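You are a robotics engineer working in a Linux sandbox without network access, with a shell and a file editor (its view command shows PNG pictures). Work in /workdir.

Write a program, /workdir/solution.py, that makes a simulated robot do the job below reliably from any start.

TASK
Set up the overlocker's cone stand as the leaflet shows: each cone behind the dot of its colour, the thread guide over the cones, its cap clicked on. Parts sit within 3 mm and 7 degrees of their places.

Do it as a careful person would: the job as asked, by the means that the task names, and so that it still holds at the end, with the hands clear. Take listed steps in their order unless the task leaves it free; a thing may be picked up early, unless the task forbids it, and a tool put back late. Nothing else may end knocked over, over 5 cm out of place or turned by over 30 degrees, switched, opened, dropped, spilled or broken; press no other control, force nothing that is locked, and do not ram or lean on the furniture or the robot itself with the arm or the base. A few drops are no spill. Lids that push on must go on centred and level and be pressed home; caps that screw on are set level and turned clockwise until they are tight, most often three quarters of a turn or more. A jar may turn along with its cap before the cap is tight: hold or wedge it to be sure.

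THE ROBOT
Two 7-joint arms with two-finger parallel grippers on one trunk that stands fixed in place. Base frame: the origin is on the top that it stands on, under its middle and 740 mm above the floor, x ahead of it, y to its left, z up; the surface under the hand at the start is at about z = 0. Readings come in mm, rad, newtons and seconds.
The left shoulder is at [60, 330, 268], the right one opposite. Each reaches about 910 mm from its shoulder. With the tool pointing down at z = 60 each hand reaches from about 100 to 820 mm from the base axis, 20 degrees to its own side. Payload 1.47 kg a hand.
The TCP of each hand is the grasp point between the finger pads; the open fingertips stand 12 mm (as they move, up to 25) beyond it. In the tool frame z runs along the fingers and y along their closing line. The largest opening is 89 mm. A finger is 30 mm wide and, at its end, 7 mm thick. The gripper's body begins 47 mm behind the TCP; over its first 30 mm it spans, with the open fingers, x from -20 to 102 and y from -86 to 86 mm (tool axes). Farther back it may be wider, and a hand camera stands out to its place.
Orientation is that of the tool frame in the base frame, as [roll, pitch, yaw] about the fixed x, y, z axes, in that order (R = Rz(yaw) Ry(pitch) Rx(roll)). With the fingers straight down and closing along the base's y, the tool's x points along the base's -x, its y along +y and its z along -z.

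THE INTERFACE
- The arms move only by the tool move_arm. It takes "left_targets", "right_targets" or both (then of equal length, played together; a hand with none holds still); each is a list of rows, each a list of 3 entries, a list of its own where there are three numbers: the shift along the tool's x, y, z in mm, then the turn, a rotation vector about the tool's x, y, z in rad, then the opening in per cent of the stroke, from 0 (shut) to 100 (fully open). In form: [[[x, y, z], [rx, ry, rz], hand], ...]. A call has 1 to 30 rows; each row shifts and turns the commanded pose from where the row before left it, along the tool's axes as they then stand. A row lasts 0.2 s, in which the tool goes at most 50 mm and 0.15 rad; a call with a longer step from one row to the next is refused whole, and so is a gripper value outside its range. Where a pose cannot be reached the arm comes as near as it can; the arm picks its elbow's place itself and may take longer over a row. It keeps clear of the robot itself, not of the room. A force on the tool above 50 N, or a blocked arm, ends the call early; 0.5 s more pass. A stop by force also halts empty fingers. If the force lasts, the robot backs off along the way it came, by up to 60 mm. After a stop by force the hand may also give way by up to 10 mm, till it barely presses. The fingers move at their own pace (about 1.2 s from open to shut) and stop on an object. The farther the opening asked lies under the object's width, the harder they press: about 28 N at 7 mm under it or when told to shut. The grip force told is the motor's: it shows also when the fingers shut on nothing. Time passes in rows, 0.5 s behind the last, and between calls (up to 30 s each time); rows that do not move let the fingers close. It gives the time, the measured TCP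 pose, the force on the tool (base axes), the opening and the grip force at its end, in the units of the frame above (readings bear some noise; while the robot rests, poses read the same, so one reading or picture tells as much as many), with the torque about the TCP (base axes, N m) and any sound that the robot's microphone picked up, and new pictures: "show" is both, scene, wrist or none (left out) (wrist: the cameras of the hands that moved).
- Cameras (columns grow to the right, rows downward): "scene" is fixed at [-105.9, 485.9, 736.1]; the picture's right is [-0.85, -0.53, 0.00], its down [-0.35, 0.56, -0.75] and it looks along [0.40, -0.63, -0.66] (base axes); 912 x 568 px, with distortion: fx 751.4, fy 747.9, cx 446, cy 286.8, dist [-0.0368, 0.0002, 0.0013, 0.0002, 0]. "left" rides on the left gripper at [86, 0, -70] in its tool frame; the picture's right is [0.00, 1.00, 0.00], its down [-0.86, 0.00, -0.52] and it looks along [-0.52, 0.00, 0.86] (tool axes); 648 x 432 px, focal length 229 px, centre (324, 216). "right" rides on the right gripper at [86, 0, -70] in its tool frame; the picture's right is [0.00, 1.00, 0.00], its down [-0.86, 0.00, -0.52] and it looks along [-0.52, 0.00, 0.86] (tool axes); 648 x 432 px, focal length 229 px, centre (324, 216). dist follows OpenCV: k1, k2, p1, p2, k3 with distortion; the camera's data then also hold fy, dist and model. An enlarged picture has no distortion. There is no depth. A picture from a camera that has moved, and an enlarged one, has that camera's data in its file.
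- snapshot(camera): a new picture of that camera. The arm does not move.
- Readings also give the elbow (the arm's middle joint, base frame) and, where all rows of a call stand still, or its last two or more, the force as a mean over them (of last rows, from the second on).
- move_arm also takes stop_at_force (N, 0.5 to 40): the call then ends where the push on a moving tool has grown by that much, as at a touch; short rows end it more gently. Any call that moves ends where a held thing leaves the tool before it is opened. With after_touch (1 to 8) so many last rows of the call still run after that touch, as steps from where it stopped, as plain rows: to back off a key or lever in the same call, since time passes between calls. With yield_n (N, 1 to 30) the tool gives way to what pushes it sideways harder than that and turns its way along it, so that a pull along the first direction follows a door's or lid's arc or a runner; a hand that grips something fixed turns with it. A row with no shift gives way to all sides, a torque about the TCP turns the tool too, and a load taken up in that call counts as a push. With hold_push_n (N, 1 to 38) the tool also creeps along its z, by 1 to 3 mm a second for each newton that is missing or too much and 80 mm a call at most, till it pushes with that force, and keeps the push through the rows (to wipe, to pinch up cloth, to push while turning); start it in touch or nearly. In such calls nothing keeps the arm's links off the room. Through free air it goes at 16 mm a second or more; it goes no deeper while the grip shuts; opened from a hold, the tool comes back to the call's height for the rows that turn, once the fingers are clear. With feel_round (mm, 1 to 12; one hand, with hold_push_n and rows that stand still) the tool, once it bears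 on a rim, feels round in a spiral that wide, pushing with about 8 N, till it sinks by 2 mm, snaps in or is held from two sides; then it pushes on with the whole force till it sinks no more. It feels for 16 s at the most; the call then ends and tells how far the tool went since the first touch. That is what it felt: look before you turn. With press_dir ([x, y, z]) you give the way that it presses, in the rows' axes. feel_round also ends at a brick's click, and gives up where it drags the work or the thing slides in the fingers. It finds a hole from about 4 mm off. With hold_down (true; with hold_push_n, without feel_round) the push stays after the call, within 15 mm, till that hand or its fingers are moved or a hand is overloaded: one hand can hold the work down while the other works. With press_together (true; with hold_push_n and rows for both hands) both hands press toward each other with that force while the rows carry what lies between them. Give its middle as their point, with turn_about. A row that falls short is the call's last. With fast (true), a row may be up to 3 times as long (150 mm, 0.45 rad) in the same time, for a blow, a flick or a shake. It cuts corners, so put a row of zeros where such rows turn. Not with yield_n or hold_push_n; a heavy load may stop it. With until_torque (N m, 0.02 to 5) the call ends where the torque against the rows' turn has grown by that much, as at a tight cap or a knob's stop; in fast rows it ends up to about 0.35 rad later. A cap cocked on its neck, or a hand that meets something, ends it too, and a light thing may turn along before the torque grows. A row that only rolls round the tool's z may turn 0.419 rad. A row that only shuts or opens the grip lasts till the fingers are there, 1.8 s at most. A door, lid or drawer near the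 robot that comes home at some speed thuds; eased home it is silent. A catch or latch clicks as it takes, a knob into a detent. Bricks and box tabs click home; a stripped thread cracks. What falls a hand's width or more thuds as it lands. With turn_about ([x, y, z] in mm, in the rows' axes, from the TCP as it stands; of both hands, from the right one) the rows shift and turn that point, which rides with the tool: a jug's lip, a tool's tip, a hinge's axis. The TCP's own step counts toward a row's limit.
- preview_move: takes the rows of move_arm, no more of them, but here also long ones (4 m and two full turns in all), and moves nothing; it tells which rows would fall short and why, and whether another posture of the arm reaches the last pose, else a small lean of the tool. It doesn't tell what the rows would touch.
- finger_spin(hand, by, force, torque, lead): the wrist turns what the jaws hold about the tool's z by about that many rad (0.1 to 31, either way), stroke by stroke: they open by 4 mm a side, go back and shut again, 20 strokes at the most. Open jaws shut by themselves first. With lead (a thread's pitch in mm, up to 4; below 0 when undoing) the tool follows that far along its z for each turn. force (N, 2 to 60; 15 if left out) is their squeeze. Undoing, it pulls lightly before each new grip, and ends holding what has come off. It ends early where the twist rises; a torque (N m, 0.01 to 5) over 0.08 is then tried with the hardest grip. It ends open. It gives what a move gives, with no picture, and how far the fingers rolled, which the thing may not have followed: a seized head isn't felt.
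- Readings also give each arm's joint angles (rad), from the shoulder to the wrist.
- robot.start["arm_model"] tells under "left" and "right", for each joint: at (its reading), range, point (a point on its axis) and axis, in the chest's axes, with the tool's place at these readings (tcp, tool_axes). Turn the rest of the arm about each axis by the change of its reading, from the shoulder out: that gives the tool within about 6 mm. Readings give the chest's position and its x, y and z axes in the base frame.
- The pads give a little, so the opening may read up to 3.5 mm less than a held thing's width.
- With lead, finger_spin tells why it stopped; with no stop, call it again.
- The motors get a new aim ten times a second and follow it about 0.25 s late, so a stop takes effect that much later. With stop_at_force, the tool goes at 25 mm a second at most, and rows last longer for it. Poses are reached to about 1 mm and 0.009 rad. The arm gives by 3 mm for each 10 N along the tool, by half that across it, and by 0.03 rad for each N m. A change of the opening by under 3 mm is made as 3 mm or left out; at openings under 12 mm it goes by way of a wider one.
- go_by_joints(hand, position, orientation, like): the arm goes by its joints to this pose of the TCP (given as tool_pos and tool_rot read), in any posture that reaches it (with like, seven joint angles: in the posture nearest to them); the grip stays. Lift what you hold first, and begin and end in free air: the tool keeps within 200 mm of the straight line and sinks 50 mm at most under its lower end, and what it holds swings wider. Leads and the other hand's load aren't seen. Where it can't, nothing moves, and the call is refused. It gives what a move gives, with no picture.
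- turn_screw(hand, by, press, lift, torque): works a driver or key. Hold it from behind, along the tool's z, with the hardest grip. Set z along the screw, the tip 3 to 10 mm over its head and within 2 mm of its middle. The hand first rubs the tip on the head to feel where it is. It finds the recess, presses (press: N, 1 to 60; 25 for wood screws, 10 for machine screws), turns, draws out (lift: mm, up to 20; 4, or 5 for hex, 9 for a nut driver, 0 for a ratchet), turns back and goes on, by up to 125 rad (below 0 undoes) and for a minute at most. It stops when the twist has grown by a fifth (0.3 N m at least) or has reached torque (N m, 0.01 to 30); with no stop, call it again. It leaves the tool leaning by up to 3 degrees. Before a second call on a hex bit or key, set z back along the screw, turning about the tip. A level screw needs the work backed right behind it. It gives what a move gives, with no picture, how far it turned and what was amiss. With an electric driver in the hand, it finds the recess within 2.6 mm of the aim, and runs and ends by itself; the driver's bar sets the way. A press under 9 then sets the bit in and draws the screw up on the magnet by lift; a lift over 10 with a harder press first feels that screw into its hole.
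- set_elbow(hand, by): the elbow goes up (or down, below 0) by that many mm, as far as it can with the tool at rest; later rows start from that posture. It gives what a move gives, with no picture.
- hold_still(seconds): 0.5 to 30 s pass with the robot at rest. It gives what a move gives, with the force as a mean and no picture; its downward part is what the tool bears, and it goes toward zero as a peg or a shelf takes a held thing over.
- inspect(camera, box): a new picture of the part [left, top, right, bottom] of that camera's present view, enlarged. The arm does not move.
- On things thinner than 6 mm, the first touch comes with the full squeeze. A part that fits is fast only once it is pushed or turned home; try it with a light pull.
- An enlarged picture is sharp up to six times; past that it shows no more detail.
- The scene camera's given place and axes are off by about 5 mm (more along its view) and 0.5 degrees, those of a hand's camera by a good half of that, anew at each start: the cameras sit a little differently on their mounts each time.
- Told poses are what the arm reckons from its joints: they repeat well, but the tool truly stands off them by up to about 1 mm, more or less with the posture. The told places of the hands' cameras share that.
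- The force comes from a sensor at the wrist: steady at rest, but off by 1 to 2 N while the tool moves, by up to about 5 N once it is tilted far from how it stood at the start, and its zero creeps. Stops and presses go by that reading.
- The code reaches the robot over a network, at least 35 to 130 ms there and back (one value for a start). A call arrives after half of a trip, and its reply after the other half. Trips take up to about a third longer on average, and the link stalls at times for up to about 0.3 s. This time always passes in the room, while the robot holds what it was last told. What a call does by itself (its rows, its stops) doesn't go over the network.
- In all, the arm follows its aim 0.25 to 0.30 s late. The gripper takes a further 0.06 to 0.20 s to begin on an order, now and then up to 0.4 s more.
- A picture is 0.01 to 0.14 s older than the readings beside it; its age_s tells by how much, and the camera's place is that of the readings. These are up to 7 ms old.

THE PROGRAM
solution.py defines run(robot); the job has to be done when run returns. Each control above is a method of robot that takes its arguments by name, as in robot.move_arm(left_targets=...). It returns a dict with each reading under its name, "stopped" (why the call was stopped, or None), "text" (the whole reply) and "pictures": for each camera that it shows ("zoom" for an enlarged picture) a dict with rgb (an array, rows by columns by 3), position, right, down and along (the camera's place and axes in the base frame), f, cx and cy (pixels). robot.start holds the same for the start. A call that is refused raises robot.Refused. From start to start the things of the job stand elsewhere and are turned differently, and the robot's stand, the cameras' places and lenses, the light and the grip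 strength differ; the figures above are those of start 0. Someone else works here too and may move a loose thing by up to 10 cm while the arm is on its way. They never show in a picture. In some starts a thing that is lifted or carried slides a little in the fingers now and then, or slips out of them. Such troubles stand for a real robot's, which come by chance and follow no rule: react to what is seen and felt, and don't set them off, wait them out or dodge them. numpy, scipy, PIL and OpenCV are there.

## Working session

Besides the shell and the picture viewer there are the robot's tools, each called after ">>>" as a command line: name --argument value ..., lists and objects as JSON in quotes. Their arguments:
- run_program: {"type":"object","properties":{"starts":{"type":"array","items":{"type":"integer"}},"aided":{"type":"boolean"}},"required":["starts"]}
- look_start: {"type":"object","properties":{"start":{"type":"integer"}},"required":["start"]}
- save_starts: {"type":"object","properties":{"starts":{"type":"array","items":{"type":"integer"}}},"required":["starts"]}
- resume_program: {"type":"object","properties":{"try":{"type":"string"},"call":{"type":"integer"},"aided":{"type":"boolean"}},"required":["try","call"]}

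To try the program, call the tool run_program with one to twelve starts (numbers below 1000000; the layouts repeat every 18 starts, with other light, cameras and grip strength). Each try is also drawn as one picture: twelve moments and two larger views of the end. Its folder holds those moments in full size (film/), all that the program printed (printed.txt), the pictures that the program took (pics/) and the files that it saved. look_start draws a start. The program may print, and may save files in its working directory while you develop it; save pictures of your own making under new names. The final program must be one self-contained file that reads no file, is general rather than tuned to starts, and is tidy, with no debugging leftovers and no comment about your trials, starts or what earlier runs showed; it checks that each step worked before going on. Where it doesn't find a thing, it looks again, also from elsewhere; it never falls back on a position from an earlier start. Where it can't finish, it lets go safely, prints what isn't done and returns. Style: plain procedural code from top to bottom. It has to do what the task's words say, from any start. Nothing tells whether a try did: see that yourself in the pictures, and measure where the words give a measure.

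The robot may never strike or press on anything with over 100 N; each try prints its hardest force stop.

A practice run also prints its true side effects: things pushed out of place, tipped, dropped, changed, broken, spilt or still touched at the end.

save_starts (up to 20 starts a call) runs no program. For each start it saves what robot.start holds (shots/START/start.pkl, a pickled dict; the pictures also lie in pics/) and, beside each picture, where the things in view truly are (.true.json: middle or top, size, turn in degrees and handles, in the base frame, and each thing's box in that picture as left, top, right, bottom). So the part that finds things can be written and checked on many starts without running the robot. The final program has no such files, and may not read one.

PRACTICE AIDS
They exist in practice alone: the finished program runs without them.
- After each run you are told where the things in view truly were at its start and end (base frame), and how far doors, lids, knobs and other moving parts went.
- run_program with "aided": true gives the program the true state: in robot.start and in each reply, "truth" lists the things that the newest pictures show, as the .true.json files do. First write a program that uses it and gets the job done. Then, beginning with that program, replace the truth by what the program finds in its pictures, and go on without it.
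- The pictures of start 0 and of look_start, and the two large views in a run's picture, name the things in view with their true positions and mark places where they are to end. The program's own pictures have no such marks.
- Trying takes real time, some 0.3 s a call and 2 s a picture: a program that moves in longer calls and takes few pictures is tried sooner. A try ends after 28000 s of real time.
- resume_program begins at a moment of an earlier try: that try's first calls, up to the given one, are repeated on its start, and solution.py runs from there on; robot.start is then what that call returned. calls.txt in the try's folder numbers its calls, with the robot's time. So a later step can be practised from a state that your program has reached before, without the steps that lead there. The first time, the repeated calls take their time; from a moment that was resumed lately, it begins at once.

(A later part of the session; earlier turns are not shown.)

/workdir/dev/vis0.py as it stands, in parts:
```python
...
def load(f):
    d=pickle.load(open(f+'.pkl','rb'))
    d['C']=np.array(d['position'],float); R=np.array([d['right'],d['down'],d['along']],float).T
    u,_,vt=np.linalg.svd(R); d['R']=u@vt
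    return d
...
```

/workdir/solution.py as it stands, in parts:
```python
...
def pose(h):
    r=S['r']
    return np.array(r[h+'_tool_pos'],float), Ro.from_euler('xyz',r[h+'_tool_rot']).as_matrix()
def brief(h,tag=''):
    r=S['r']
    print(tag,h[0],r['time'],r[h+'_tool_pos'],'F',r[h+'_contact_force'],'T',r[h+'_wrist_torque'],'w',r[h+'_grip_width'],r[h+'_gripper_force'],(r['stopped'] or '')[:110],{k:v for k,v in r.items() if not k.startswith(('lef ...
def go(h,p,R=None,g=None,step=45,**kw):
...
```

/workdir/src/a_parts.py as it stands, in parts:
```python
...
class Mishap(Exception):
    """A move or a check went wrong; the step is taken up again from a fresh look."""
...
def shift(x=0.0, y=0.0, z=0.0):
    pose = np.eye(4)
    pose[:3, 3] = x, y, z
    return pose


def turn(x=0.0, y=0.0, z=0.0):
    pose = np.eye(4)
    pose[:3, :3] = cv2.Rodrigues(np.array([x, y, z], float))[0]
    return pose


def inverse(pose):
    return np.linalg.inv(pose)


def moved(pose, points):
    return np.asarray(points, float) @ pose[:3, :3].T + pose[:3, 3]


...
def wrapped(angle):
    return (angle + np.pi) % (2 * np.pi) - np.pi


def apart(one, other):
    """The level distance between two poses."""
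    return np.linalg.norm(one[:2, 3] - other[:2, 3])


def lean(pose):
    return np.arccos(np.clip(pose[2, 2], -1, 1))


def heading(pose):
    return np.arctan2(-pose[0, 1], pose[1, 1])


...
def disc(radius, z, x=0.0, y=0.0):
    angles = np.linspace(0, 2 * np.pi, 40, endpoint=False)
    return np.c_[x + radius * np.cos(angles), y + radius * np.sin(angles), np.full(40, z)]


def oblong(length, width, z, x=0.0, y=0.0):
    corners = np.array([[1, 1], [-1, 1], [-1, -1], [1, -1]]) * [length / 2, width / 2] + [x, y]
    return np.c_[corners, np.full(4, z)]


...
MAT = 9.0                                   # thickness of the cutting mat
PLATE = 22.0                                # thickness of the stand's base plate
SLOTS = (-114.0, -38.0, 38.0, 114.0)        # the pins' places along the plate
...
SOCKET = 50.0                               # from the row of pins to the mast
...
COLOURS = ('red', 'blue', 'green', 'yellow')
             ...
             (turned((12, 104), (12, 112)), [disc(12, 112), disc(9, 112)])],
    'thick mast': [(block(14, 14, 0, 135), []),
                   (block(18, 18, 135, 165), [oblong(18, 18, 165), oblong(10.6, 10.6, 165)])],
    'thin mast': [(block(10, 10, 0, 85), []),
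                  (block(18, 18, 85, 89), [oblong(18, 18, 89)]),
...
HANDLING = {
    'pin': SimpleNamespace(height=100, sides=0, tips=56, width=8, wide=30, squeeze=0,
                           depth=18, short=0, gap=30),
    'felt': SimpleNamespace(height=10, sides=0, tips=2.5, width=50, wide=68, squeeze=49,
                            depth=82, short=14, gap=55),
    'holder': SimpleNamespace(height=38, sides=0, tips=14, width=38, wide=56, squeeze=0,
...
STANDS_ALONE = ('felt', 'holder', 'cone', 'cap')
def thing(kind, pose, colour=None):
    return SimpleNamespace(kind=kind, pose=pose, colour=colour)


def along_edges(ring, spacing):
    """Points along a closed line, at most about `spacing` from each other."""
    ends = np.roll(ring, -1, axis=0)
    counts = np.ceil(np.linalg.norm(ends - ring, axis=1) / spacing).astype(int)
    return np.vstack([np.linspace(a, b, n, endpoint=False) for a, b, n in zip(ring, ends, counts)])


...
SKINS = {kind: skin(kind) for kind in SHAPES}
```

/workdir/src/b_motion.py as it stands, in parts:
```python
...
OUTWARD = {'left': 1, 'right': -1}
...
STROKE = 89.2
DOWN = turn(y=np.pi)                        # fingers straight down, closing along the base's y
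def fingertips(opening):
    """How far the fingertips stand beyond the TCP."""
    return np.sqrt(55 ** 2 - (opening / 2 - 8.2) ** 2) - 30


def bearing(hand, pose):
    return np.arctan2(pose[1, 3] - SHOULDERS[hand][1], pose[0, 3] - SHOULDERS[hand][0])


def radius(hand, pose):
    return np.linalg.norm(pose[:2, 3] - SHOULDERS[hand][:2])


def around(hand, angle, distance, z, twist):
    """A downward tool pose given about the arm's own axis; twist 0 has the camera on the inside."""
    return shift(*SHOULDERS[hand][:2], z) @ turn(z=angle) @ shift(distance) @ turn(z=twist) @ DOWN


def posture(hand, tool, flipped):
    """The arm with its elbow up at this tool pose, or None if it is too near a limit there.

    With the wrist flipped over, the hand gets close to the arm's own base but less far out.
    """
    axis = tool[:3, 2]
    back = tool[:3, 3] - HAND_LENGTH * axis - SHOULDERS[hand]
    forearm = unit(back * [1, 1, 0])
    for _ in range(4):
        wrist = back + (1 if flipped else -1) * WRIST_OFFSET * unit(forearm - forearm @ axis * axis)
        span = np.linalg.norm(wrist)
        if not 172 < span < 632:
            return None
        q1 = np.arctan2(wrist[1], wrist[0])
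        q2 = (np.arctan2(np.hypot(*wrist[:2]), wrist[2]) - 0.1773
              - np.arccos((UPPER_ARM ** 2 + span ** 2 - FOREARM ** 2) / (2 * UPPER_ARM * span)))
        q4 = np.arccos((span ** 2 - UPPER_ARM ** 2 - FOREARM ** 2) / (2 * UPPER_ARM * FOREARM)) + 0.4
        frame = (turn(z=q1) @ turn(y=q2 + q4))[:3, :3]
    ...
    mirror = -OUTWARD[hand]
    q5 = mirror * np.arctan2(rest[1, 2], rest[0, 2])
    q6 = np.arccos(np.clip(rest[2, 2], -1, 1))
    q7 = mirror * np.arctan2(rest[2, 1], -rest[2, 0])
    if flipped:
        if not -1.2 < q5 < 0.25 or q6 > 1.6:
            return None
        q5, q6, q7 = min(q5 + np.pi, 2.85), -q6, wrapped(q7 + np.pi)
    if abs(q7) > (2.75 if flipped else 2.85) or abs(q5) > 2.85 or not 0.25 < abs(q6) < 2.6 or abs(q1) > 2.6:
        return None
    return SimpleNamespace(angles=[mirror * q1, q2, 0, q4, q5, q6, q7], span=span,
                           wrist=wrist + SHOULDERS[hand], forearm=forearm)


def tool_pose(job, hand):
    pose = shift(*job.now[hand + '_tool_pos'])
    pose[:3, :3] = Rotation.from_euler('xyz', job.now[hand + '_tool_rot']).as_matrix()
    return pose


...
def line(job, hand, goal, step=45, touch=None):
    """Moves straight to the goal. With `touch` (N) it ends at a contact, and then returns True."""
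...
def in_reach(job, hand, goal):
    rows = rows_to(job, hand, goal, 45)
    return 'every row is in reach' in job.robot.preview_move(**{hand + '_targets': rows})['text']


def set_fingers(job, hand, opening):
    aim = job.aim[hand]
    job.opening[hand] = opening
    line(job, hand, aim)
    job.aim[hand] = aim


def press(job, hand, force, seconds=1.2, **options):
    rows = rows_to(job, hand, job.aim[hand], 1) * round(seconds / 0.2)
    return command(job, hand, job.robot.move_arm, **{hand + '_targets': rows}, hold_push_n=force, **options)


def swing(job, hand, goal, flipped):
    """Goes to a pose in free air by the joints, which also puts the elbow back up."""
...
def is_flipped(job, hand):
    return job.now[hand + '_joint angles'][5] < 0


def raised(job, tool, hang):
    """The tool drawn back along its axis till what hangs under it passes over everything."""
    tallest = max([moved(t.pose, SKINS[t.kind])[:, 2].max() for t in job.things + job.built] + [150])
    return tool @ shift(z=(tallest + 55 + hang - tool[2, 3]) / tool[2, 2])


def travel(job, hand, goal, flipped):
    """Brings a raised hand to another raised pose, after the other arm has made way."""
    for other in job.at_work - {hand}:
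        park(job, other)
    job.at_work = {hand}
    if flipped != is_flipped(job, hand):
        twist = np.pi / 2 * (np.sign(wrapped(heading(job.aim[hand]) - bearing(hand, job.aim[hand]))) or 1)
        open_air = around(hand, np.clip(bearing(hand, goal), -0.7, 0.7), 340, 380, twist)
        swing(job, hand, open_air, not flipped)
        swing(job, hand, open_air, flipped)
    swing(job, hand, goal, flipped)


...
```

```bash
cd /workdir/src
python3 - <<'E'
s=open('b_motion.py').read()
a=s.index('def raised(job'); b=s.index('def travel(job')
s=s[:a]+'''def raised(job, tool, hang=25.0):
    """The tool drawn back along its axis till what hangs under it passes over everything."""
    return tool @ shift(z=(job.tallest + 55 + hang - tool[2, 3]) / tool[2, 2])


def sideways(job, hand):
    """The nearer of the two twists that suit the wrist both ways round."""
    twist = wrapped(heading(job.aim[hand]) - bearing(hand, job.aim[hand]))
    return np.pi / 2 if twist > 0 else -np.pi / 2


def park(job, hand):
    swing(job, hand, around(hand, 1.3 * OUTWARD[hand], 330, 350, sideways(job, hand)), is_flipped(job, hand))


def travel(job, hand, goal, flipped):
    """Brings a raised hand to another raised pose, after the other arm has made way."""
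    for other in job.at_work - {hand}:
        park(job, other)
    job.at_work = {hand}
    if flipped != is_flipped(job, hand):
        open_air = around(hand, np.clip(bearing(hand, goal), -0.7, 0.7), 330, 370, sideways(job, hand))
        swing(job, hand, open_air, not flipped)
        swing(job, hand, open_air, flipped)
    swing(job, hand, goal, flipped)


'''
s=s.replace('for _ in range(4):\n        wrist','for _ in range(5):\n        wrist').replace('0.25 < abs(q6)','0.4 < abs(q6)')
open('b_motion.py','w').write(s)
E
cat > d_plan.py <<'E'
# ---------------------------------------------------------------- choosing how to take and place a part

COLUMN = np.vstack([disc(1, z) for z in range(0, 331, 30)])


def take_stock(job):
    """Gathers the points that the hands keep clear of."""
    job.skins = [(item, moved(item.pose, SKINS[item.kind])) for item in job.things + job.built]
    job.tallest = max([points[:, 2].max() for _, points in job.skins] + [150.0])


def obstacles(job, hand, pose, without=None):
    """The points of everything near a pose, and those of the two arms' bases."""
    points = np.vstack([points for item, points in job.skins if item is not without] + [job.clutter])
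    bases = np.vstack([COLUMN * [size, size, 1] + [*SHOULDERS[arm][:2], 0]
                       for arm in SHOULDERS for size in [62 if arm == hand else 125]])
    return [group[np.linalg.norm(group[:, :2] - pose[:2, 3], axis=1) < 260] for group in (points, bases)]


def ground(job, points):
    """The height of the table or the mat under these points."""
    inside = np.abs(moved(inverse(job.mat), points)[:, :2]) < job.mat_size / 2
    return MAT * inside.all(axis=1)


def hand_clearances(tool, opening, tip, points):
    """The gaps between the points and the hand's pieces, each taken with all that lies behind it."""
    half = opening / 2
    # lowest x, highest x, half width in y, front z
    pieces = np.array([[-15, 15, half + 8, tip], [-15, 15, half + 15, tip - 8], [-18, 18, half + 28, -15],
                       [-18, 18, half + 44, -35], [-37, 102, 50, -47], [-56, 102, 55, -82]]).T[:, :, None]
    x, y, z = moved(inverse(tool), points).T
    outside = np.maximum([np.maximum(pieces[0] - x, x - pieces[1]), np.abs(y) - pieces[2], z - pieces[3]], 0)
    return np.linalg.norm(outside, axis=0).min(axis=1, initial=100)


def grips(kind, pitches):
    """Poses of the tool in a part's frame, with the hand leaning by each pitch about the closing line."""
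    handling = HANDLING[kind]
    for pitch in pitches:
        aside = 6 * np.sign(pitch)
        height = max(handling.tips, 2 + 9 * abs(np.tan(pitch)))
        grip = shift(z=height) @ turn(y=pitch) @ DOWN @ shift(aside, 0, -fingertips(handling.width))
        for spin in (0, np.pi) if handling.sides == 1 else (0,):
            yield abs(pitch), turn(z=spin) @ grip


def stances(job, hand, kind, pose, grip, hang, without=None):
    """The best way in each of the arm's two postures to hold a part that stands at this pose."""
    handling = HANDLING[kind]
    points, bases = obstacles(job, hand, pose, without)
    beside = points[np.linalg.norm(moved(inverse(pose), points)[:, :2], axis=1) > handling.width / 2 + 6]
    beside, tall = np.vstack([beside, bases]), points[points[:, 2] > 100]
    tip = fingertips(handling.width)
    corners = np.vstack([oblong(30, handling.width, tip), oblong(30, handling.width + 16, tip),
                         oblong(30, handling.wide + 16, fingertips(handling.wide))])
    best = {}
    for spin in np.linspace(0, 2 * np.pi, handling.sides or 36, endpoint=False):
        tool = pose @ turn(z=spin) @ grip
        tips = moved(tool, corners)
        if tool[2, 2] > -0.5 or (tips[:, 2] < ground(job, tips)).any():
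            continue
        gaps = None
        for flipped in (False, True):
            arm = posture(hand, tool, flipped)
            high = arm and posture(hand, raised(job, tool, hang), flipped)
            if not high:
                continue
            if gaps is None:
                gaps = hand_clearances(tool, handling.wide, tip, beside)
            joints = arm.wrist - np.outer([0, 70, 140], arm.forearm)
            room = np.r_[gaps, np.linalg.norm(tall[:, None] - joints, axis=2).min(initial=200) - 55]
            if room.min() < 2:
                continue
            roll = arm.angles[6]
            cost = (np.sum(12 / room) + flipped + (max(0, high.span - 560) / 20) ** 2
                    + (max(0, 200 - arm.span) / 12) ** 2 + (3 * max(0, abs(roll) - 2.2)) ** 2
                    + 0.2 * abs(roll - job.now[hand + '_joint angles'][6]))
            if any(name == hand and np.allclose(tool, other, atol=0.3) for name, other in job.barred):
                cost += 50
            if flipped not in best or cost < best[flipped].cost:
                best[flipped] = SimpleNamespace(cost=cost, tool=tool, spin=spin, flipped=flipped)
    return list(best.values())


def hang_of(grip):
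    return max(25.0, grip[2, 3])


def plan_part(job, items, seat):
    """The cheapest plan to bring one of these like things to the seat, or None.

    A thing that can only be taken askew, or only by a hand that does not reach the seat, gets a plan
    without a `put`: it is first set down somewhere better.
    """
    take_stock(job)
    kind, plans = items[0].kind, []
    for pitches in [(0.0,), (0.3, -0.3, 0.55, -0.55)][:2 if kind in STANDS_ALONE else 1]:
        for hand in SHOULDERS:
            for pitch, grip in grips(kind, pitches):
                rest = seat @ shift(z=HANDLING[kind].short)
                puts = [] if pitch else stances(job, hand, kind, rest, grip, hang_of(grip))
                for item in items if puts or kind in STANDS_ALONE else []:
                    for take in stances(job, hand, kind, item.pose, grip, hang_of(grip), item):
                        cost = (take.cost + 20 * pitch + 4 * (job.at_work != {hand})
                                + 5 * (take.flipped != is_flipped(job, hand)))
                        for put in puts or [None]:
                            onward = put.cost + 6 * (put.flipped != take.flipped) if put else 40
                            plans.append(SimpleNamespace(cost=cost + onward, item=item, hand=hand,
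                                                         grip=grip, take=take, put=put))
        if plans and min(plan.cost for plan in plans) < 60:
            break
    return min(plans, key=lambda plan: plan.cost, default=None)


def free_spot(job, plan, seat):
    """A clear place on the mat to set the held part down, and the stance for it."""
    take_stock(job)
    length, width = job.mat_size / 2 - 40
    spots = moved(job.mat, [[x, y, 0] for x in np.arange(-length, length, 15) for y in np.arange(-width, width, 15)])
    points = np.vstack([points for _, points in job.skins])[::3]
    room = np.array([np.linalg.norm(points[:, :2] - spot[:2], axis=1).min() for spot in spots])
    score = np.minimum(room, 80)
    for hand in (plan.hand, min(SHOULDERS, key=lambda name: radius(name, seat))):
        score = score - 0.25 * np.maximum(np.abs(np.linalg.norm(spots[:, :2] - SHOULDERS[hand][:2], axis=1) - 370) - 90, 0)
    for index in [i for i in np.argsort(-score) if room[i] > 36][:25]:
        spot = shift(*spots[index])
        options = stances(job, plan.hand, plan.item.kind, spot, plan.grip, hang_of(plan.grip))
        if options:
            return spot, min(options, key=lambda put: put.cost + 6 * (put.flipped != plan.take.flipped))
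    raise Mishap('there is no room to set it down')


E
cat > e_job.py <<'E'
# ---------------------------------------------------------------- taking and placing a part

def is_holding(job, hand, kind):
    return (job.now[hand + '_gripper_force'] > 1.5
            and abs(job.now[hand + '_grip_width'] - HANDLING[kind].width) < 4.5)


def take(job, plan, seat):
    """Looks at the part again and again on the way to it, and lifts it.

    Returns the plan that was followed, or None if the looks call for another approach.
    """
    hand, item = plan.hand, plan.item
    handling = HANDLING[item.kind]
    job.opening[hand] = handling.wide
    travel(job, hand, raised(job, plan.take.tool), plan.take.flipped)
    expected = item.pose
    look_again(job, hand)
    if apart(item.pose, expected) > 15:
        return None
    above = shift(z=plan.grip[2, 3] - handling.height - 55)
    if not in_reach(job, hand, plan.take.tool):
        job.barred.append((hand, plan.take.tool))
        return None
    line(job, hand, plan.take.tool @ above)
    if not measure_loose(job, hand, item):
        job.things.remove(item)
        raise Mishap('it is not where it was seen')
    fresh = plan_part(job, [item], seat)
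    if (fresh is None or fresh.hand != hand or fresh.take.flipped != plan.take.flipped
            or lean(inverse(plan.take.tool) @ fresh.take.tool) > 0.1
            or abs(wrapped(heading(fresh.take.tool) - heading(plan.take.tool))) > 0.4):
        line(job, hand, raised(job, job.aim[hand]))
        return None
    tool = fresh.take.tool
    line(job, hand, tool @ shift(z=handling.tips - handling.height - 12))
    if line(job, hand, tool, step=5, touch=6):
        raise Mishap('the fingers met something on the way down')
    set_fingers(job, hand, handling.squeeze)
    if not is_holding(job, hand, item.kind):
        raise Mishap('the fingers did not close on it')
    job.things.remove(item)
    job.held = hand
    if line(job, hand, tool @ shift(z=-28), step=5, touch=12):
        raise Mishap('it does not come free')
    line(job, hand, raised(job, tool, hang_of(fresh.grip)))
    return fresh


def let_go(job, hand, kind):
    set_fingers(job, hand, HANDLING[kind].wide)
    job.held = None


def set_down(job, plan, seat):
    """Stands the held part on a clear piece of the mat, from where it can be taken squarely."""
    hand = plan.hand
    spot, put = free_spot(job, plan, seat)
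    travel(job, hand, raised(job, put.tool, hang_of(plan.grip)), put.flipped)
    line(job, hand, put.tool @ shift(z=-20))
    line(job, hand, shift(z=-1) @ put.tool, step=2.5, touch=4)
    let_go(job, hand, plan.item.kind)
    job.things.append(thing(plan.item.kind, spot, plan.item.colour))
    take_stock(job)
    line(job, hand, raised(job, job.aim[hand]))


def ease_in(job, hand, kind, seat, grip):
    """Lowers the held part into its seat by feel. Returns whether it went all the way."""
    handling = HANDLING[kind]
    mouth, bottom = handling.depth, handling.short

    def height():
        return (inverse(seat) @ tool_pose(job, hand) @ inverse(grip))[2, 3]

    def lower(to, step):
        way = seat[:3, 2] * (to - (inverse(seat) @ job.aim[hand] @ inverse(grip))[2, 3])
        return line(job, hand, shift(*way) @ job.aim[hand], step, touch=5)

    line(job, hand, seat @ shift(z=mouth + 6) @ grip)
    if lower(mouth - 5, 1.5) and height() > mouth - 4:
        press(job, hand, 9, feel_round=4)
        if height() > mouth - 2.5:
            return False
    for _ in range(4):
        if height() < bottom + 10 or not lower(bottom + 6, 5):
            if not lower(bottom if bottom else -3, 2):
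                return True
        if height() < bottom + 3:
            return True
        press(job, hand, 10, seconds=0.8, yield_n=2)
    return height() < bottom + 3


def click_on(job, hand, seat):
    """Presses the cap till it snaps: in the fingers first, then harder with the shut fingertips."""
    job.heard = ''
    press(job, hand, 16, seconds=1.6)
    let_go(job, hand, 'cap')
    if 'snap' not in job.heard:
        top = seat @ shift(z=HANDLING['cap'].height + fingertips(0)) @ turn(z=heading(job.aim[hand]) - heading(seat)) @ DOWN
        line(job, hand, top @ shift(z=-40))
        set_fingers(job, hand, 0)
        line(job, hand, top @ shift(z=-12))
        line(job, hand, top @ shift(z=3), step=1.5, touch=4)
        press(job, hand, 34, seconds=2)
    return 'snap' in job.heard


def put_in(job, plan, slot):
    """Carries the held part to its seat, fits it, lets go, and looks whether it sits there."""
    hand, kind, put = plan.hand, plan.item.kind, plan.put
    handling = HANDLING[kind]
    travel(job, hand, raised(job, put.tool, hang_of(plan.grip)), put.flipped)
    for _ in range(3):
        # The guide's arm would hide the mast from the camera, so that look is from one side.
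        aside = 35 if kind == 'guide' else 0
        seat = seat_of(job, kind, slot) @ turn(z=put.spin)
        line(job, hand, seat @ shift(0, aside, handling.depth + handling.gap) @ plan.grip)
        measure_seat(job, hand, kind, slot)
        grip = measure_grip(job, hand, plan)
        seat = seat_of(job, kind, slot) @ turn(z=put.spin)
        if aside:
            line(job, hand, seat @ shift(z=handling.depth + 25) @ grip)
        if ease_in(job, hand, kind, seat, grip):
            break
    else:
        raise Mishap('it does not go into its seat')
    clicked = click_on(job, hand, seat) if kind == 'cap' else let_go(job, hand, kind) is None
    placed = thing(kind, seat_of(job, kind, slot), plan.item.colour)
    top = placed.pose[2, 3] + max(handling.height, handling.depth)
    line(job, hand, job.aim[hand] @ shift(z=job.aim[hand][2, 3] - top - 65))
    if not sits(job, hand, placed):
        raise Mishap('it does not sit in its place')
    job.built.append(placed)
    job.fitted[kind, slot] = placed
    take_stock(job)
    line(job, hand, raised(job, job.aim[hand]))
    if not clicked:
        print('The cap sits on its stud, but no click was heard.')


def seat_of(job, kind, slot):
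    """Where a part's foot belongs, by what it rests on."""
    if kind == 'pin':
        return job.plate.pose @ shift(0, SLOTS[slot], PLATE - 18)
    if kind == 'felt':
        return job.fitted['pin', slot].pose @ shift(z=18)
    if kind in ('holder', 'cone'):
        return job.fitted['pin', slot].pose @ shift(z=28)
    if kind == 'thick mast':
        return job.plate.pose @ shift(SOCKET, 0, 8.3)
    if kind == 'thin mast':
        return job.fitted['thick mast', 0].pose @ shift(z=138)
    if kind == 'guide':
        return job.fitted['thin mast', 0].pose @ shift(z=89)
    return job.fitted['guide', 0].pose @ shift(z=14)


def back_off(job, kind):
    """After a mishap: frees the working hand and takes it up out of the way."""
    for hand in job.at_work:
        job.aim[hand] = tool_pose(job, hand)
        if job.now[hand + '_grip_width'] < HANDLING[kind].wide - 4:
            let_go(job, hand, kind)
        job.held = None
        high = raised(job, job.aim[hand])
        if high[2, 3] > job.aim[hand][2, 3]:
            line(job, hand, high)


def fit_part(job, kind, slot):
    """Gets one part into its place, trying afresh after each mishap. Returns whether it is there."""
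    colour = job.dots[slot] if kind == 'cone' else None
    surveys = 0
    for _ in range(14):
        try:
            seat = seat_of(job, kind, slot)
            items = [item for item in job.things if item.kind == kind and item.colour == colour]
            plan = plan_part(job, items, seat) if items else None
            if plan is None:
                surveys += 1
                if surveys > 3:
                    return False
                survey(job, surveys)
                continue
            plan = take(job, plan, seat)
            if plan and plan.put:
                put_in(job, plan, slot)
                return True
            if plan:
                set_down(job, plan, seat)
        except Mishap as mishap:
            print(f'{kind} {slot + 1}: {mishap}')
            back_off(job, kind)
    return False


STEPS = ([(kind, slot) for kind in ('pin', 'felt', 'holder', 'cone') for slot in range(4)]
         + [(kind, 0) for kind in ('thick mast', 'thin mast', 'guide', 'cap')])


def run(robot):
    job = SimpleNamespace(robot=robot, now=robot.start, heard='', at_work=set(SHOULDERS), held=None,
                          things=[], built=[], fitted={}, barred=[], tallest=180.0, clutter=np.zeros((0, 3)),
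                          opening={hand: STROKE for hand in SHOULDERS},
                          mounts={hand: np.eye(4) for hand in SHOULDERS})
    job.aim = {hand: tool_pose(job, hand) for hand in SHOULDERS}
    get_bearings(job)
    for index, (kind, slot) in enumerate(STEPS):
        if not fit_part(job, kind, slot):
            print('Not done:', ', '.join(f'{kind} {slot + 1}' for kind, slot in STEPS[index:]))
            break
    for hand in job.at_work:
        park(job, hand)
E
cat > c_stub.py <<'E'
# ---- aided stand-ins (dev only)
import pickle,time
REC=[]; NAMES={'spool pin':'pin','felt cushion':'felt','cone holder':'holder','thick mast':'thick mast','thin mast':'thin mast','thread guide':'guide','mast cap':'cap'}
CAMERA=shift(86,0,-70); CAMERA[:3,:3]=np.array([[0,1,0],[-0.8554,0,-0.518],[-0.518,0,0.8554]]).T
def keep(job,hand,reply,tag,**more):
    pic=dict(reply['pictures'].get('zoom') or reply['pictures'][hand]); n=len(REC)
    cv2.imwrite(f'p{n:03d}.png',pic.pop('rgb')[...,::-1])
    REC.append(dict(pic=pic,hand=hand,tag=tag,tool=tool_pose(job,hand),w=job.now[hand+'_grip_width'],truth=reply.get('truth',[]),**more))
    pickle.dump(REC,open('rec.pkl','wb'))
    return from_truth(job,reply.get('truth',[]))
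def from_truth(job,truth):
    out=[]
    for t in truth:
        kind=NAMES.get(t['name'],'cone' if 'overlock cone' in t['name'] else None)
        if not kind: continue
        c=np.array(t['centre']); R=np.eye(4)
        if t['tilt']>3 and hasattr(job,'mat'):
            q=moved(inverse(job.mat),[c])[0,:2]; k=np.argmax(np.abs(q)-job.mat_size/2); d=np.zeros(2); d[k]=np.sign(q[k])
            R=turn(z=np.arctan2(d[1],d[0]))@turn(y=np.radians(t['tilt']))
        T=shift(*c)@R@shift(23 if kind=='guide' else 0,0,-HANDLING[kind].height/2)
        if kind in('thick mast',) and abs(T[2,3]-9.5)<.1: T[2,3]=9
        o=thing(kind,T,t['name'].split()[0] if kind=='cone' else None); o.tilt=t['tilt']; out.append(o)
    return out
def wide(job,hand,tag): return keep(job,hand,job.robot.snapshot(camera=hand),tag)
def close_up(job,hand,points,margin,tag,**more):
    c=moved(inverse(tool_pose(job,hand)@CAMERA),points); uv=228.8*c[:,:2]/c[:,2:]+[324,216]; m=228.8*margin/c[:,2].mean()
    lo,hi=uv.min(0)-m,uv.max(0)+m; half=min(216,max(36,(hi-lo)[1]/2,(hi-lo)[0]/3))*np.array([1.5,1]); mid=np.clip((lo+hi)/2,half,[648,432]-half)
    return keep(job,hand,job.robot.inspect(camera=hand,box=[int(v) for v in (*(mid-half),*(mid+half))]),tag,**more)
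def head(kind,pose,n):
    s=SKINS[kind]; return moved(pose,s[s[:,2]>=s[:,2].max()-n])
def merge(job,found):
    for f in found:
        if f.tilt>40 or any(b.kind==f.kind and apart(b.pose,f.pose)<15 for b in job.built): continue
        same=[t for t in job.things if t.kind==f.kind and t.colour==f.colour and (apart(t.pose,f.pose)<25 or f.kind not in('pin','felt','holder'))]
        if same:
            if apart(same[0].pose,f.pose)>3: print('MOVED',f.kind,same[0].pose[:3,3],f.pose[:3,3])
            same[0].pose=f.pose
        else: job.things.append(f); print('new',f.kind,f.pose[:3,3].round(),f.tilt)
def survey(job,n=0):
    for hand,angles in (('right',(-1.25,-.35,.55)),('left',(-.75,.15))):
        for a in angles:
            travel(job,hand,around(hand,a,380,340,np.pi),False)
            if job.opening[hand]<80: set_fingers(job,hand,STROKE)
            merge(job,wide(job,hand,'survey'))
            if n==0:
                for x in (-130,130): merge(job,close_up(job,hand,moved(around(hand,a,330,20,0),[[0,x,0]]),190,'survey2'))
def get_bearings(job):
    truth=job.robot.start['truth']; pins=[t['centre'] for t in truth if t['name']=='spool pin']
    x=pins[0][0]; y=[p[1] for p in pins]; y0=min((0,50,100,150,200,300),key=lambda d:sum(min(abs(v-d-17-52*k) for k in range(4)) for v in y))
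    job.plate=thing('plate',shift(x+25,y0-200,9)); job.mat=shift(x+97.5,y0-200,9); job.mat_size=np.array([265.,870]); job.dots=COLOURS
    job.built+=[job.plate,thing('rack',shift(x,y0+95,9)),thing('block',shift(x+175,y0-35,9)),thing('block',shift(x+125,y0-355,9))]
    job.clutter=np.array([[x+288+d,y0+v,30+2*d] for d in range(0,60,15) for v in range(-400,1,15)],float)
    survey(job)
    for hand in ('left','right'):
        y=min((-76,-38,0,38,76),key=lambda y:abs(radius(hand,job.plate.pose@shift(0,y))-400)); spot=job.plate.pose@shift(0,y); a=bearing(hand,spot)
        for dx,dy,z,tw in ((0,0,250,.6),(0,0,190,.6),(0,0,190,2.2),(0,0,250,3.14),(0,0,190,-2.2),(0,0,190,-.6),(40,-50*OUTWARD[hand],250,-1.5)):
            goal=shift(dx,dy,z-9)@spot@turn(z=a+tw)@DOWN
            if posture(hand,goal,False): travel(job,hand,goal,False); wide(job,hand,'cal')
            else: print('no cal pose',hand,dx,dy,z,tw)
        line(job,hand,shift(z=300-job.aim[hand][2,3])@job.aim[hand])
def look_again(job,hand): merge(job,wide(job,hand,'again'))
def measure_loose(job,hand,item):
    found=[f for f in close_up(job,hand,head(item.kind,item.pose,60 if item.kind in('pin','thick mast') else 120) if item.kind!='guide' else moved(item.pose,oblong(60,30,14,-15)),14,'loose',kind=item.kind,pose=item.pose,colour=item.colour) if f.kind==item.kind and apart(f.pose,item.pose)<25]
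    if found: item.pose=found[0].pose
    else: print('no truth in zoom',item.kind)
    return True if found or item.kind in('pin','guide','thin mast','thick mast') else False
def measure_seat(job,hand,kind,slot):
    seat=seat_of(job,kind,slot); h=HANDLING[kind]
    found=close_up(job,hand,moved(seat,np.vstack([disc(14,h.depth),disc(14,h.depth-(35 if kind in('cone','felt','holder') else 12))])),12,'seat',kind=kind,pose=seat)
    print('  seat truth',[(f.kind,f.pose[:3,3].round(1).tolist(),f.tilt) for f in found if apart(f.pose,seat)<40])
    if kind=='cap': job.fitted['guide',0].pose=job.plate.pose@shift(SOCKET-8,0,235.3)
def measure_grip(job,hand,plan):
    kind=plan.item.kind; T=tool_pose(job,hand)@inverse(plan.grip)
    found=close_up(job,hand,moved(T,SKINS[kind] if kind!='guide' else oblong(60,30,14,-15)),10,'grip',kind=kind,pose=T,colour=plan.item.colour)
    print('  grip truth',[((inverse(tool_pose(job,hand))@f.pose@shift(z=HANDLING[kind].height/2))[:3,3].round(1)-(inverse(plan.grip)@shift(z=HANDLING[kind].height/2))[:3,3],f.tilt) for f in found if f.kind==kind and np.linalg.norm(f.pose[:3,3]-T[:3,3])<40])
    return plan.grip
def sits(job,hand,placed):
    found=close_up(job,hand,head(placed.kind,placed.pose,60) if placed.kind!='guide' else moved(placed.pose,oblong(60,30,14,-15)),14,'sits',kind=placed.kind,pose=placed.pose,colour=placed.colour)
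    print('  sits truth',[((f.pose[:3,3]-placed.pose[:3,3]).round(1),f.tilt) for f in found if f.kind==placed.kind and apart(f.pose,placed.pose)<40])
    return True


E
cat > z_dev.py <<'E'


# ---- dev wrapper
import builtins,traceback
_log=open('log.txt','w')
np.set_printoptions(precision=1,suppress=True,linewidth=200)
def print(*a): builtins.print(*a,file=_log,flush=True)
_KNOWN=('time','text','pictures','truth','arm_model','stopped')
class _Spy:
    def __init__(s,r): s.r=r; s.n=0; s.start=r.start; s.Refused=r.Refused
    def __getattr__(s,name):
        def f(**k):
            s.n+=1; h=k.get('hand') or k.get('camera') or ('left' if 'left_targets' in k else 'right')
            try: r=getattr(s.r,name)(**k)
            except s.r.Refused as e: print('#%d REFUSED'%s.n,name,str(e)[:200],k if name=='go_by_joints' else ''); raise
            if name=='preview_move':
                if 'every row' not in r['text']: print('#%d preview'%s.n,r['text'][:250])
            elif name not in('snapshot','inspect'):
                ex={a:b for a,b in r.items() if not a.startswith(('left_','right_','chest','right joints','left joints')) and a not in _KNOWN}
                opt={a:b for a,b in k.items() if a in('stop_at_force','hold_push_n','feel_round','yield_n')}
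                print('   #%d %.0fs %s %s'%(s.n,r['time'],h[0],'J' if name=='go_by_joints' else 'm'),np.array(r[h+'_tool_pos']),'F',np.array(r[h+'_contact_force']),'w',r[h+'_grip_width'],r[h+'_gripper_force'],list(opt.values()) or '',np.array(r[h+'_joint angles']) if name=='go_by_joints' else '',(r['stopped'] or '')[:90].replace('the force on the tool changed by as much as was asked','touch'),ex or '')
            return r
        return f
_run,_take,_fit=run,take,fit_part
def take(job,plan,seat):
    print(' take',plan.item.kind,plan.item.pose[:3,3],'lean %.2f'%lean(plan.item.pose),plan.hand,'cost %.0f'%plan.cost,'flip',plan.take.flipped,plan.put and plan.put.flipped,'toollean %.2f'%(np.pi-lean(plan.take.tool)))
    return _take(job,plan,seat)
def fit_part(job,kind,slot):
    print('==',kind,slot); return _fit(job,kind,slot)
def run(robot):
    try: _run(_Spy(robot))
    except Exception: print('CRASH',traceback.format_exc())
E
cat > /workdir/build.sh <<'E'
#!/bin/bash
cd /workdir/src
case $1 in
 stub) cat a_parts.py b_motion.py c_stub.py d_plan.py e_job.py z_dev.py > ../solution.py;;
 dev) cat a_parts.py b_motion.py c_vision.py d_plan.py e_job.py z_dev.py z_rec.py > ../solution.py;;
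 final) cat a_parts.py b_motion.py c_vision.py d_plan.py e_job.py > ../solution.py;;
esac
python3 -m py_compile ../solution.py && wc -l ../solution.py
E
chmod +x /workdir/build.sh; /workdir/build.sh stub
cd /workdir; cat > dev/plantest.py <<'E'
import json,pickle,time,sys
exec(''.join(open('/workdir/src/'+f).read() for f in ('a_parts.py','b_motion.py','c_stub.py','d_plan.py','e_job.py')))
np.set_printoptions(precision=0,suppress=True)
for i in map(int,sys.argv[1:]):
    s=pickle.load(open(f'/workdir/shots/{i}/start.pkl','rb'))
    truth=sum([json.load(open(f'/workdir/shots/{i}/pics/000_{c}.true.json'))['things'] for c in ('scene','left','right')],[])
    pins=[t['centre'] for t in truth if t['name']=='spool pin']; x=pins[0][0]; y0=min(p[1] for p in pins)-17
    job=SimpleNamespace(now=dict(s),at_work={'right'},things=[],built=[],fitted={},barred=[])
    job.plate=thing('plate',shift(x+25,y0-200,9)); job.mat=shift(x+97.5,y0-200,9); job.mat_size=np.array([265.,870]); job.dots=COLOURS
    job.built+=[job.plate,thing('rack',shift(x,y0+95,9)),thing('block',shift(x+175,y0-35,9)),thing('block',shift(x+125,y0-355,9))]
    job.clutter=np.array([[x+288+d,y0+v,30+2*d] for d in range(0,60,15) for v in range(-400,1,15)],float)
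    _p=print; print=lambda *a:None
    merge(job,from_truth(job,truth)); print=_p
    job.things=[t for t in job.things if 'mast' not in t.kind]+[thing('thick mast',shift(x+175,y0-35,9)),thing('thin mast',shift(x+125,y0-355,9)),thing('guide',shift(x+205,y0-200,21)),thing('cap',shift(x+200,y0-620,9))]
    out=[];t0=time.time()
    for kind,slot in STEPS:
      for _ in range(3):
        seat=seat_of(job,kind,slot); items=[t for t in job.things if t.kind==kind and t.colour==(COLOURS[slot] if kind=='cone' else None)]
        p=plan_part(job,items,seat) if items else None
        if not items: out.append('-'); break
        if p is None: out.append('NONE:%s%s'%(kind,[t.pose[:3,3] for t in items])); break
        job.things.remove(p.item); job.at_work={p.hand}; put=p.put
        tag='%s%s%d%s:%.0f'%(kind[:1]+kind[3:4],p.hand[0].upper(),p.take.flipped,int(p.put.flipped) if p.put else '_',p.cost)
        if not put:
            spot,put=free_spot(job,p,seat); job.things.append(thing(kind,spot,p.item.colour)); tag+='%s lean %.2f>%s'%(p.item.pose[:2,3],np.pi-lean(p.take.tool),spot[:2,3])
        job.now[p.hand+'_joint angles']=posture(p.hand,put.tool,put.flipped).angles
        out.append(tag)
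        if p.put: break
      b=thing(kind,seat); job.built.append(b); job.fitted[kind,slot]=b
    print(i,(x-182,y0),'%.0fs'%(time.time()-t0),' '.join(out))
E
python3 dev/plantest.py 0 2 5 6 7 11 13 14 15 17
```

```text
800 ../solution.pyTraceback (most recent call last):
  File "/workdir/dev/plantest.py", line 22, in <module>
    job.things.remove(p.item); job.at_work={p.hand}; put=p.put
    ~~~~~~~~~~~~~~~~~^^^^^^^^
ValueError: The truth value of an array with more than one element is ambiguous. Use a.any() or a.all()
```

```bash
cd /workdir; sed -i 's/job.things.remove(item)/forget(job, item)/' src/e_job.py; sed -i 's/job.things.remove(p.item)/forget(job,p.item)/' dev/plantest.py
python3 - <<'E'
s=open('/workdir/src/a_parts.py').read()
s=s.replace('''def along_edges(''','''def forget(job, item):
    job.things = [other for other in job.things if other is not item]


def along_edges(''')
open('/workdir/src/a_parts.py','w').write(s)
E
python3 dev/plantest.py 0 2 5 6 7 11 13 14 15 17
```

```text
0 (0.0, 0.0) 2s pR11:12 pR11:7 pL00:12 pL11:14 ftR11:11 ftR11:10 ftR11:10 ftR0_:63[  29. -429.] lean 0.55>[ 187. -595.] ftR00:4 hdR01:12 hdR11:8 hdR11:10 hdR11:9 ceR11:10 ceR01:17 ceR00:9 ceR00:4 tcR00:3 tnR00:2 gdR00:4 cR00:3
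2 (50.0, 150.0) 2s pR00:5 pR00:7 pL11:16 pL11:6 ftR00:10 ftR11:14 - - hdR11:6 hdR11:8 hdR11:8 hdR11:9 ceR00:11 ceL00:13 ceL00:3 ceL00:4 tcL00:3 tnR00:6 gdR00:4 cR00:3
5 (50.0, 0.0) 2s pR11:12 pR11:9 pL00:9 pR00:13 ftR11:11 ftR11:8 ftR11:9 ftR1_:58[ 115. -435.] lean 0.55>[ 237. -550.] ftR11:6 hdR11:7 hdR11:8 hdR11:10 hdR00:18 ceR01:11 ceL00:14 ceL00:3 ceL00:5 tcR00:12 tnR00:2 gdR00:4 cR00:3
6 (50.0, 200.0) 3s pR00:5 pL11:16 pL11:7 pL11:6 ftR00:10 ftR11:14 ftR11:9 ftR1_:53[ 111. -203.] lean 0.30>[342. -65.] ftR00:14 hdR00:5 hdR00:5 hdR00:7 hdR00:7 ceL00:13 ceL00:4 ceL00:3 ceL00:4 tcL00:3 tnL00:5 gdL00:3 cR00:8
7 (50.0, 0.0) 3s pR11:12 pR11:9 pL00:9 pR00:13 ftR11:12 ftR11:9 ftR1_:48[ 177. -621.] lean 0.31>[ 267. -490.] ftR11:9 ftR1_:51[ 179. -425.] lean 0.15>[ 267. -490.] ftR11:7 hdR11:6 hdR11:9 hdR11:9 hdR11:9 ceR11:13 ceR00:13 ceR00:3 ceR00:4 tcR00:3 tnR00:2 gdR00:4 cR00:3
11 (50.0, 300.0) 2s pL11:15 pL11:7 pL11:7 pL11:6 ftL11:7 ftR00:12 ftR10:18 ftR0_:53[ 136. -227.] lean 0.55>[ 237. -175.] ftR10:16 hdR00:5 hdR00:6 hdR00:6 hdR00:10 ceL11:9 ceL11:6 ceL11:5 ceL11:6 tcL11:5 tnR00:6 gdR00:7 cR00:3
13 (50.0, 0.0) 2s pR11:12 pR11:9 pL00:9 pR00:13 ftR11:11 ftR11:9 ftR11:9 ftR0_:60[ 101. -436.] lean 0.55>[ 237. -595.] ftR00:4 hdR11:12 hdR11:7 hdR11:8 hdR11:12 ceR11:14 ceL00:14 ceL00:3 ceL00:5 tcR00:12 tnR00:2 gdR00:4 cR00:3
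14 (50.0, 100.0) 2s pL00:9 pL00:9 pR00:11 pL11:15 ftR11:15 ftR11:9 NONE:felt[array([ 180., -328.,    6.])] NONE:felt[array([ 180., -328.,    6.])] hdR11:6 hdR11:7 hdR11:9 hdR11:7 ceR00:9 ceL00:13 ceL00:3 ceL00:3 tcL00:3 tnR00:6 gdR00:4 cR00:3
15 (50.0, 50.0) 2s pR01:12 pL00:9 pL00:10 pL11:11 ftR11:10 ftR11:9 ftR11:10 - hdR11:6 hdR11:7 hdR11:8 hdR11:9 ceR00:12 ceL00:13 ceL00:3 ceL00:4 tcL00:6 tnR00:6 gdR00:4 cR00:3
17 (50.0, 0.0) 2s pR11:11 pR11:8 pL00:9 pR00:13 ftR11:11 ftR11:9 ftR1_:51[ 185. -417.] lean 0.15>[ 237. -550.] ftR11:8 - hdR11:6 hdR11:9 hdR11:10 hdR00:21 ceR01:10 ceL00:14 ceL00:3 ceL00:4 tcR00:12 tnR00:2 gdR00:4 cR00:3
```

```bash
cd /workdir; cat > dev/pt2.py <<'E'
import pickle
exec(''.join(open('/workdir/src/'+f).read() for f in ('a_parts.py','b_motion.py','c_stub.py','d_plan.py','e_job.py')))
np.set_printoptions(precision=2,suppress=True)
s=pickle.load(open(f'/workdir/shots/0/start.pkl','rb'))
job=SimpleNamespace(now=dict(s),at_work={'right'},things=[],built=[thing('plate',shift(257,-100,9))],fitted={},barred=[],clutter=np.zeros((0,3)),mat=shift(329.5,-100,9),mat_size=np.array([265.,870]))
take_stock(job)
pose=shift(179,-328,11)@turn(z=np.pi)@turn(y=np.radians(14))@shift(z=-5)
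for pitch,grip in grips('felt',(-.3,-.55,-.75)):
  for spin in np.radians([140,150,160,180,200,210,220]):
    tool=pose@turn(z=spin+np.pi)@grip; tool=pose@turn(z=spin-np.pi)@grip
    tip=fingertips(50); c=moved(tool,np.vstack([oblong(30,50,tip),oblong(30,66,tip),oblong(30,84,fingertips(68))]))
    print(pitch,spin.round(2),'z',tool[:3,2],'x',tool[:3,0],'g %.1f'%(c[:,2]-ground(job,c)).min(),[(bool(posture('right',tool,f)),bool(posture('right',raised(job,tool),f))) for f in (0,1)])
E
python3 dev/pt2.py
```

```text
0.3 2.44 z [ 0.01  0.19 -0.98] x [ 0.78 -0.61 -0.11] g 4.7 [(False, True), (False, False)]
0.3 2.62 z [-0.02  0.15 -0.99] x [ 0.87 -0.48 -0.09] g 4.0 [(False, True), (False, False)]
0.3 2.79 z [-0.04  0.1  -0.99] x [ 0.94 -0.33 -0.07] g 3.9 [(False, True), (False, False)]
0.3 3.14 z [-0.06  0.   -1.  ] x [ 1.   -0.   -0.06] g 10.3 [(False, True), (False, False)]
0.3 3.49 z [-0.04 -0.1  -0.99] x [ 0.94  0.33 -0.07] g 3.9 [(False, True), (False, False)]
0.3 3.67 z [-0.02 -0.15 -0.99] x [ 0.87  0.48 -0.09] g 4.0 [(False, True), (False, False)]
0.3 3.84 z [ 0.01 -0.19 -0.98] x [ 0.78  0.61 -0.11] g 4.7 [(False, True), (False, False)]
0.55 2.44 z [-0.18  0.34 -0.92] x [ 0.76 -0.55 -0.35] g 5.2 [(False, True), (False, False)]
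0.55 2.62 z [-0.23  0.26 -0.94] x [ 0.84 -0.43 -0.33] g 4.5 [(False, True), (False, False)]
0.55 2.79 z [-0.27  0.18 -0.95] x [ 0.9  -0.29 -0.31] g 4.4 [(False, True), (False, False)]
0.55 3.14 z [-0.3   0.   -0.95] x [ 0.95 -0.   -0.3 ] g 10.7 [(False, True), (False, False)]
0.55 3.49 z [-0.27 -0.18 -0.95] x [ 0.9   0.29 -0.31] g 4.4 [(False, True), (False, False)]
0.55 3.67 z [-0.23 -0.26 -0.94] x [ 0.84  0.43 -0.33] g 4.5 [(False, True), (False, False)]
0.55 3.84 z [-0.18 -0.34 -0.92] x [ 0.76  0.55 -0.35] g 5.2 [(False, True), (False, False)]
0.75 2.44 z [-0.33  0.44 -0.84] x [ 0.71 -0.47 -0.53] g 6.4 [(False, True), (False, False)]
0.75 2.62 z [-0.4   0.34 -0.85] x [ 0.78 -0.37 -0.51] g 6.6 [(False, True), (False, False)]
0.75 2.79 z [-0.44  0.23 -0.86] x [ 0.83 -0.25 -0.5 ] g 9.0 [(True, True), (False, False)]
0.75 3.14 z [-0.48  0.   -0.87] x [ 0.87 -0.   -0.48] g 11.9 [(True, True), (False, False)]
0.75 3.49 z [-0.44 -0.23 -0.86] x [ 0.83  0.25 -0.5 ] g 9.0 [(True, True), (False, False)]
0.75 3.67 z [-0.4  -0.34 -0.85] x [ 0.78  0.37 -0.51] g 6.6 [(True, True), (False, False)]
0.75 3.84 z [-0.33 -0.44 -0.84] x [ 0.71  0.47 -0.53] g 6.4 [(False, True), (False, False)]
```

```bash
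cd /workdir; python3 - <<'E'
s=open('/workdir/src/d_plan.py').read()
s=s.replace("aside = 6 * np.sign(pitch)","aside = 11 * np.sign(pitch)").replace("2 + 9 * abs(np.tan(pitch))","2 + 4 * abs(np.tan(pitch))").replace("(0.3, -0.3, 0.55, -0.55)","(0.3, -0.3, 0.55, -0.55, 0.8, -0.8)").replace("4 * (job.at_work != {hand})","6 * (job.at_work != {hand})")
open('/workdir/src/d_plan.py','w').write(s)
s=open('/workdir/src/e_job.py').read()
s=s.replace("set_fingers(job, hand, handling.squeeze)","set_fingers(job, hand, handling.squeeze if fresh.put else max(0, handling.squeeze - 3))").replace("< 4.5)","< 5.5)")
open('/workdir/src/e_job.py','w').write(s)
E
python3 dev/plantest.py 0 7 14 1 3 4 8 9 10 12 16; ./build.sh stub
```

```text
0 (0.0, 0.0) 2s pR11:12 pR11:7 pL00:14 pL11:14 ftR11:13 ftR11:10 ftR11:10 ftR0_:63[  29. -429.] lean 0.80>[ 187. -595.] ftR00:4 hdR01:12 hdR11:8 hdR11:10 hdR11:9 ceR11:10 ceR01:17 ceR00:9 ceR00:4 tcR00:3 tnR00:2 gdR00:4 cR00:3
7 (50.0, 0.0) 3s pR11:12 pR11:9 pR00:10 pR00:4 ftR11:12 ftR11:9 ftR1_:48[ 177. -621.] lean 0.31>[ 267. -490.] ftR11:9 ftR1_:51[ 179. -425.] lean 0.15>[ 267. -490.] ftR11:7 hdR11:6 hdR11:9 hdR11:9 hdR11:9 ceR11:13 ceR00:13 ceR00:3 ceR00:4 tcR00:3 tnR00:2 gdR00:4 cR00:3
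14 (50.0, 100.0) 2s pL00:11 pL00:9 pR00:13 pL11:17 ftR11:17 ftR11:9 ftR1_:61[ 180. -328.] lean 0.56>[ 327. -420.] ftR00:7 - hdR11:11 hdR11:7 hdR11:9 hdR11:7 ceR00:9 ceL00:15 ceL00:3 ceL00:3 tcL00:3 tnR00:8 gdR00:4 cR00:3
1 (0.0, 0.0) 2s pR11:12 pR11:7 pL00:15 pL11:14 ftR11:13 ftR11:10 - - hdR11:7 hdR11:7 hdR11:9 hdR11:9 ceR11:10 ceR01:17 ceR00:9 ceR00:4 tcR00:3 tnR00:2 gdR00:4 cR00:3
3 (50.0, 0.0) 2s pR11:12 pR11:9 pR00:10 pR00:4 ftR11:11 ftR11:9 ftR11:10 ftR1_:49[ 126. -497.] lean 0.30>[ 237. -550.] ftR11:6 hdR11:7 hdR11:7 hdR11:9 hdR11:7 ceR11:13 ceR00:15 ceR00:3 ceR00:4 tcR00:3 tnR00:2 gdR00:4 cR00:3
4 (50.0, 0.0) 2s pR11:12 pR11:9 pR00:10 pR00:4 ftR11:12 ftR11:9 ftR11:9 - hdR11:6 hdR11:8 hdR11:7 hdR0_:53[ 478. -617.] lean 0.12>[ 237. -595.] hdR00:4 ceR01:10 ceR00:15 ceR00:3 ceR00:4 tcR00:3 tnR00:2 gdR00:4 cR00:3
8 (50.0, 0.0) 2s pR11:12 pR11:9 pR00:10 pR00:4 ftR11:11 ftR11:8 ftR11:9 ftR11:8 hdR11:7 hdR11:10 hdR00:12 hdR00:7 ceR01:10 ceR00:16 ceR00:3 ceR00:3 tcR00:3 tnR00:2 gdR00:4 cR00:3
9 (50.0, 0.0) 3s pR11:12 pR11:9 pR00:10 pR00:4 ftR01:11 ftR11:8 ftR11:10 ftR1_:48[ 124. -505.] lean 0.30>[ 237. -595.] ftR11:6 hdR11:7 hdR11:10 hdR00:11 hdR0_:52[ 403. -375.] lean 0.30>[ 237. -595.] hdR00:4 ceR01:11 ceR00:15 ceR00:3 ceR00:4 tcR00:3 tnR00:2 gdR00:4 cR00:3
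10 (50.0, 0.0) 2s pR11:12 pR11:9 pR00:10 pR00:4 ftR01:11 ftR11:9 - - hdR11:7 hdR11:8 hdR11:9 hdR00:18 ceR01:10 ceR00:12 ceR00:3 ceR00:4 tcR00:3 tnR00:2 gdR00:4 cR00:3
12 (50.0, 0.0) 2s pR11:11 pR11:8 pR00:10 pR00:4 ftR11:12 ftR11:9 ftR0_:63[  36. -429.] lean 0.80>[ 237. -580.] ftR00:7 - hdR01:11 hdR11:7 hdR11:7 hdR11:9 ceR01:16 ceR00:15 ceR00:3 ceR00:4 tcR00:3 tnR00:2 gdR00:4 cR00:3
16 (50.0, 150.0) 2s pR00:5 pR00:7 pL11:18 pL11:7 ftR00:12 ftR11:14 ftR11:10 ftR11:8 hdR11:6 hdR11:7 hdR11:8 hdR11:9 ceR00:12 ceL00:15 ceL00:3 ceL00:3 tcL00:3 tnR00:8 gdR00:4 cR00:3
804 ../solution.py
```

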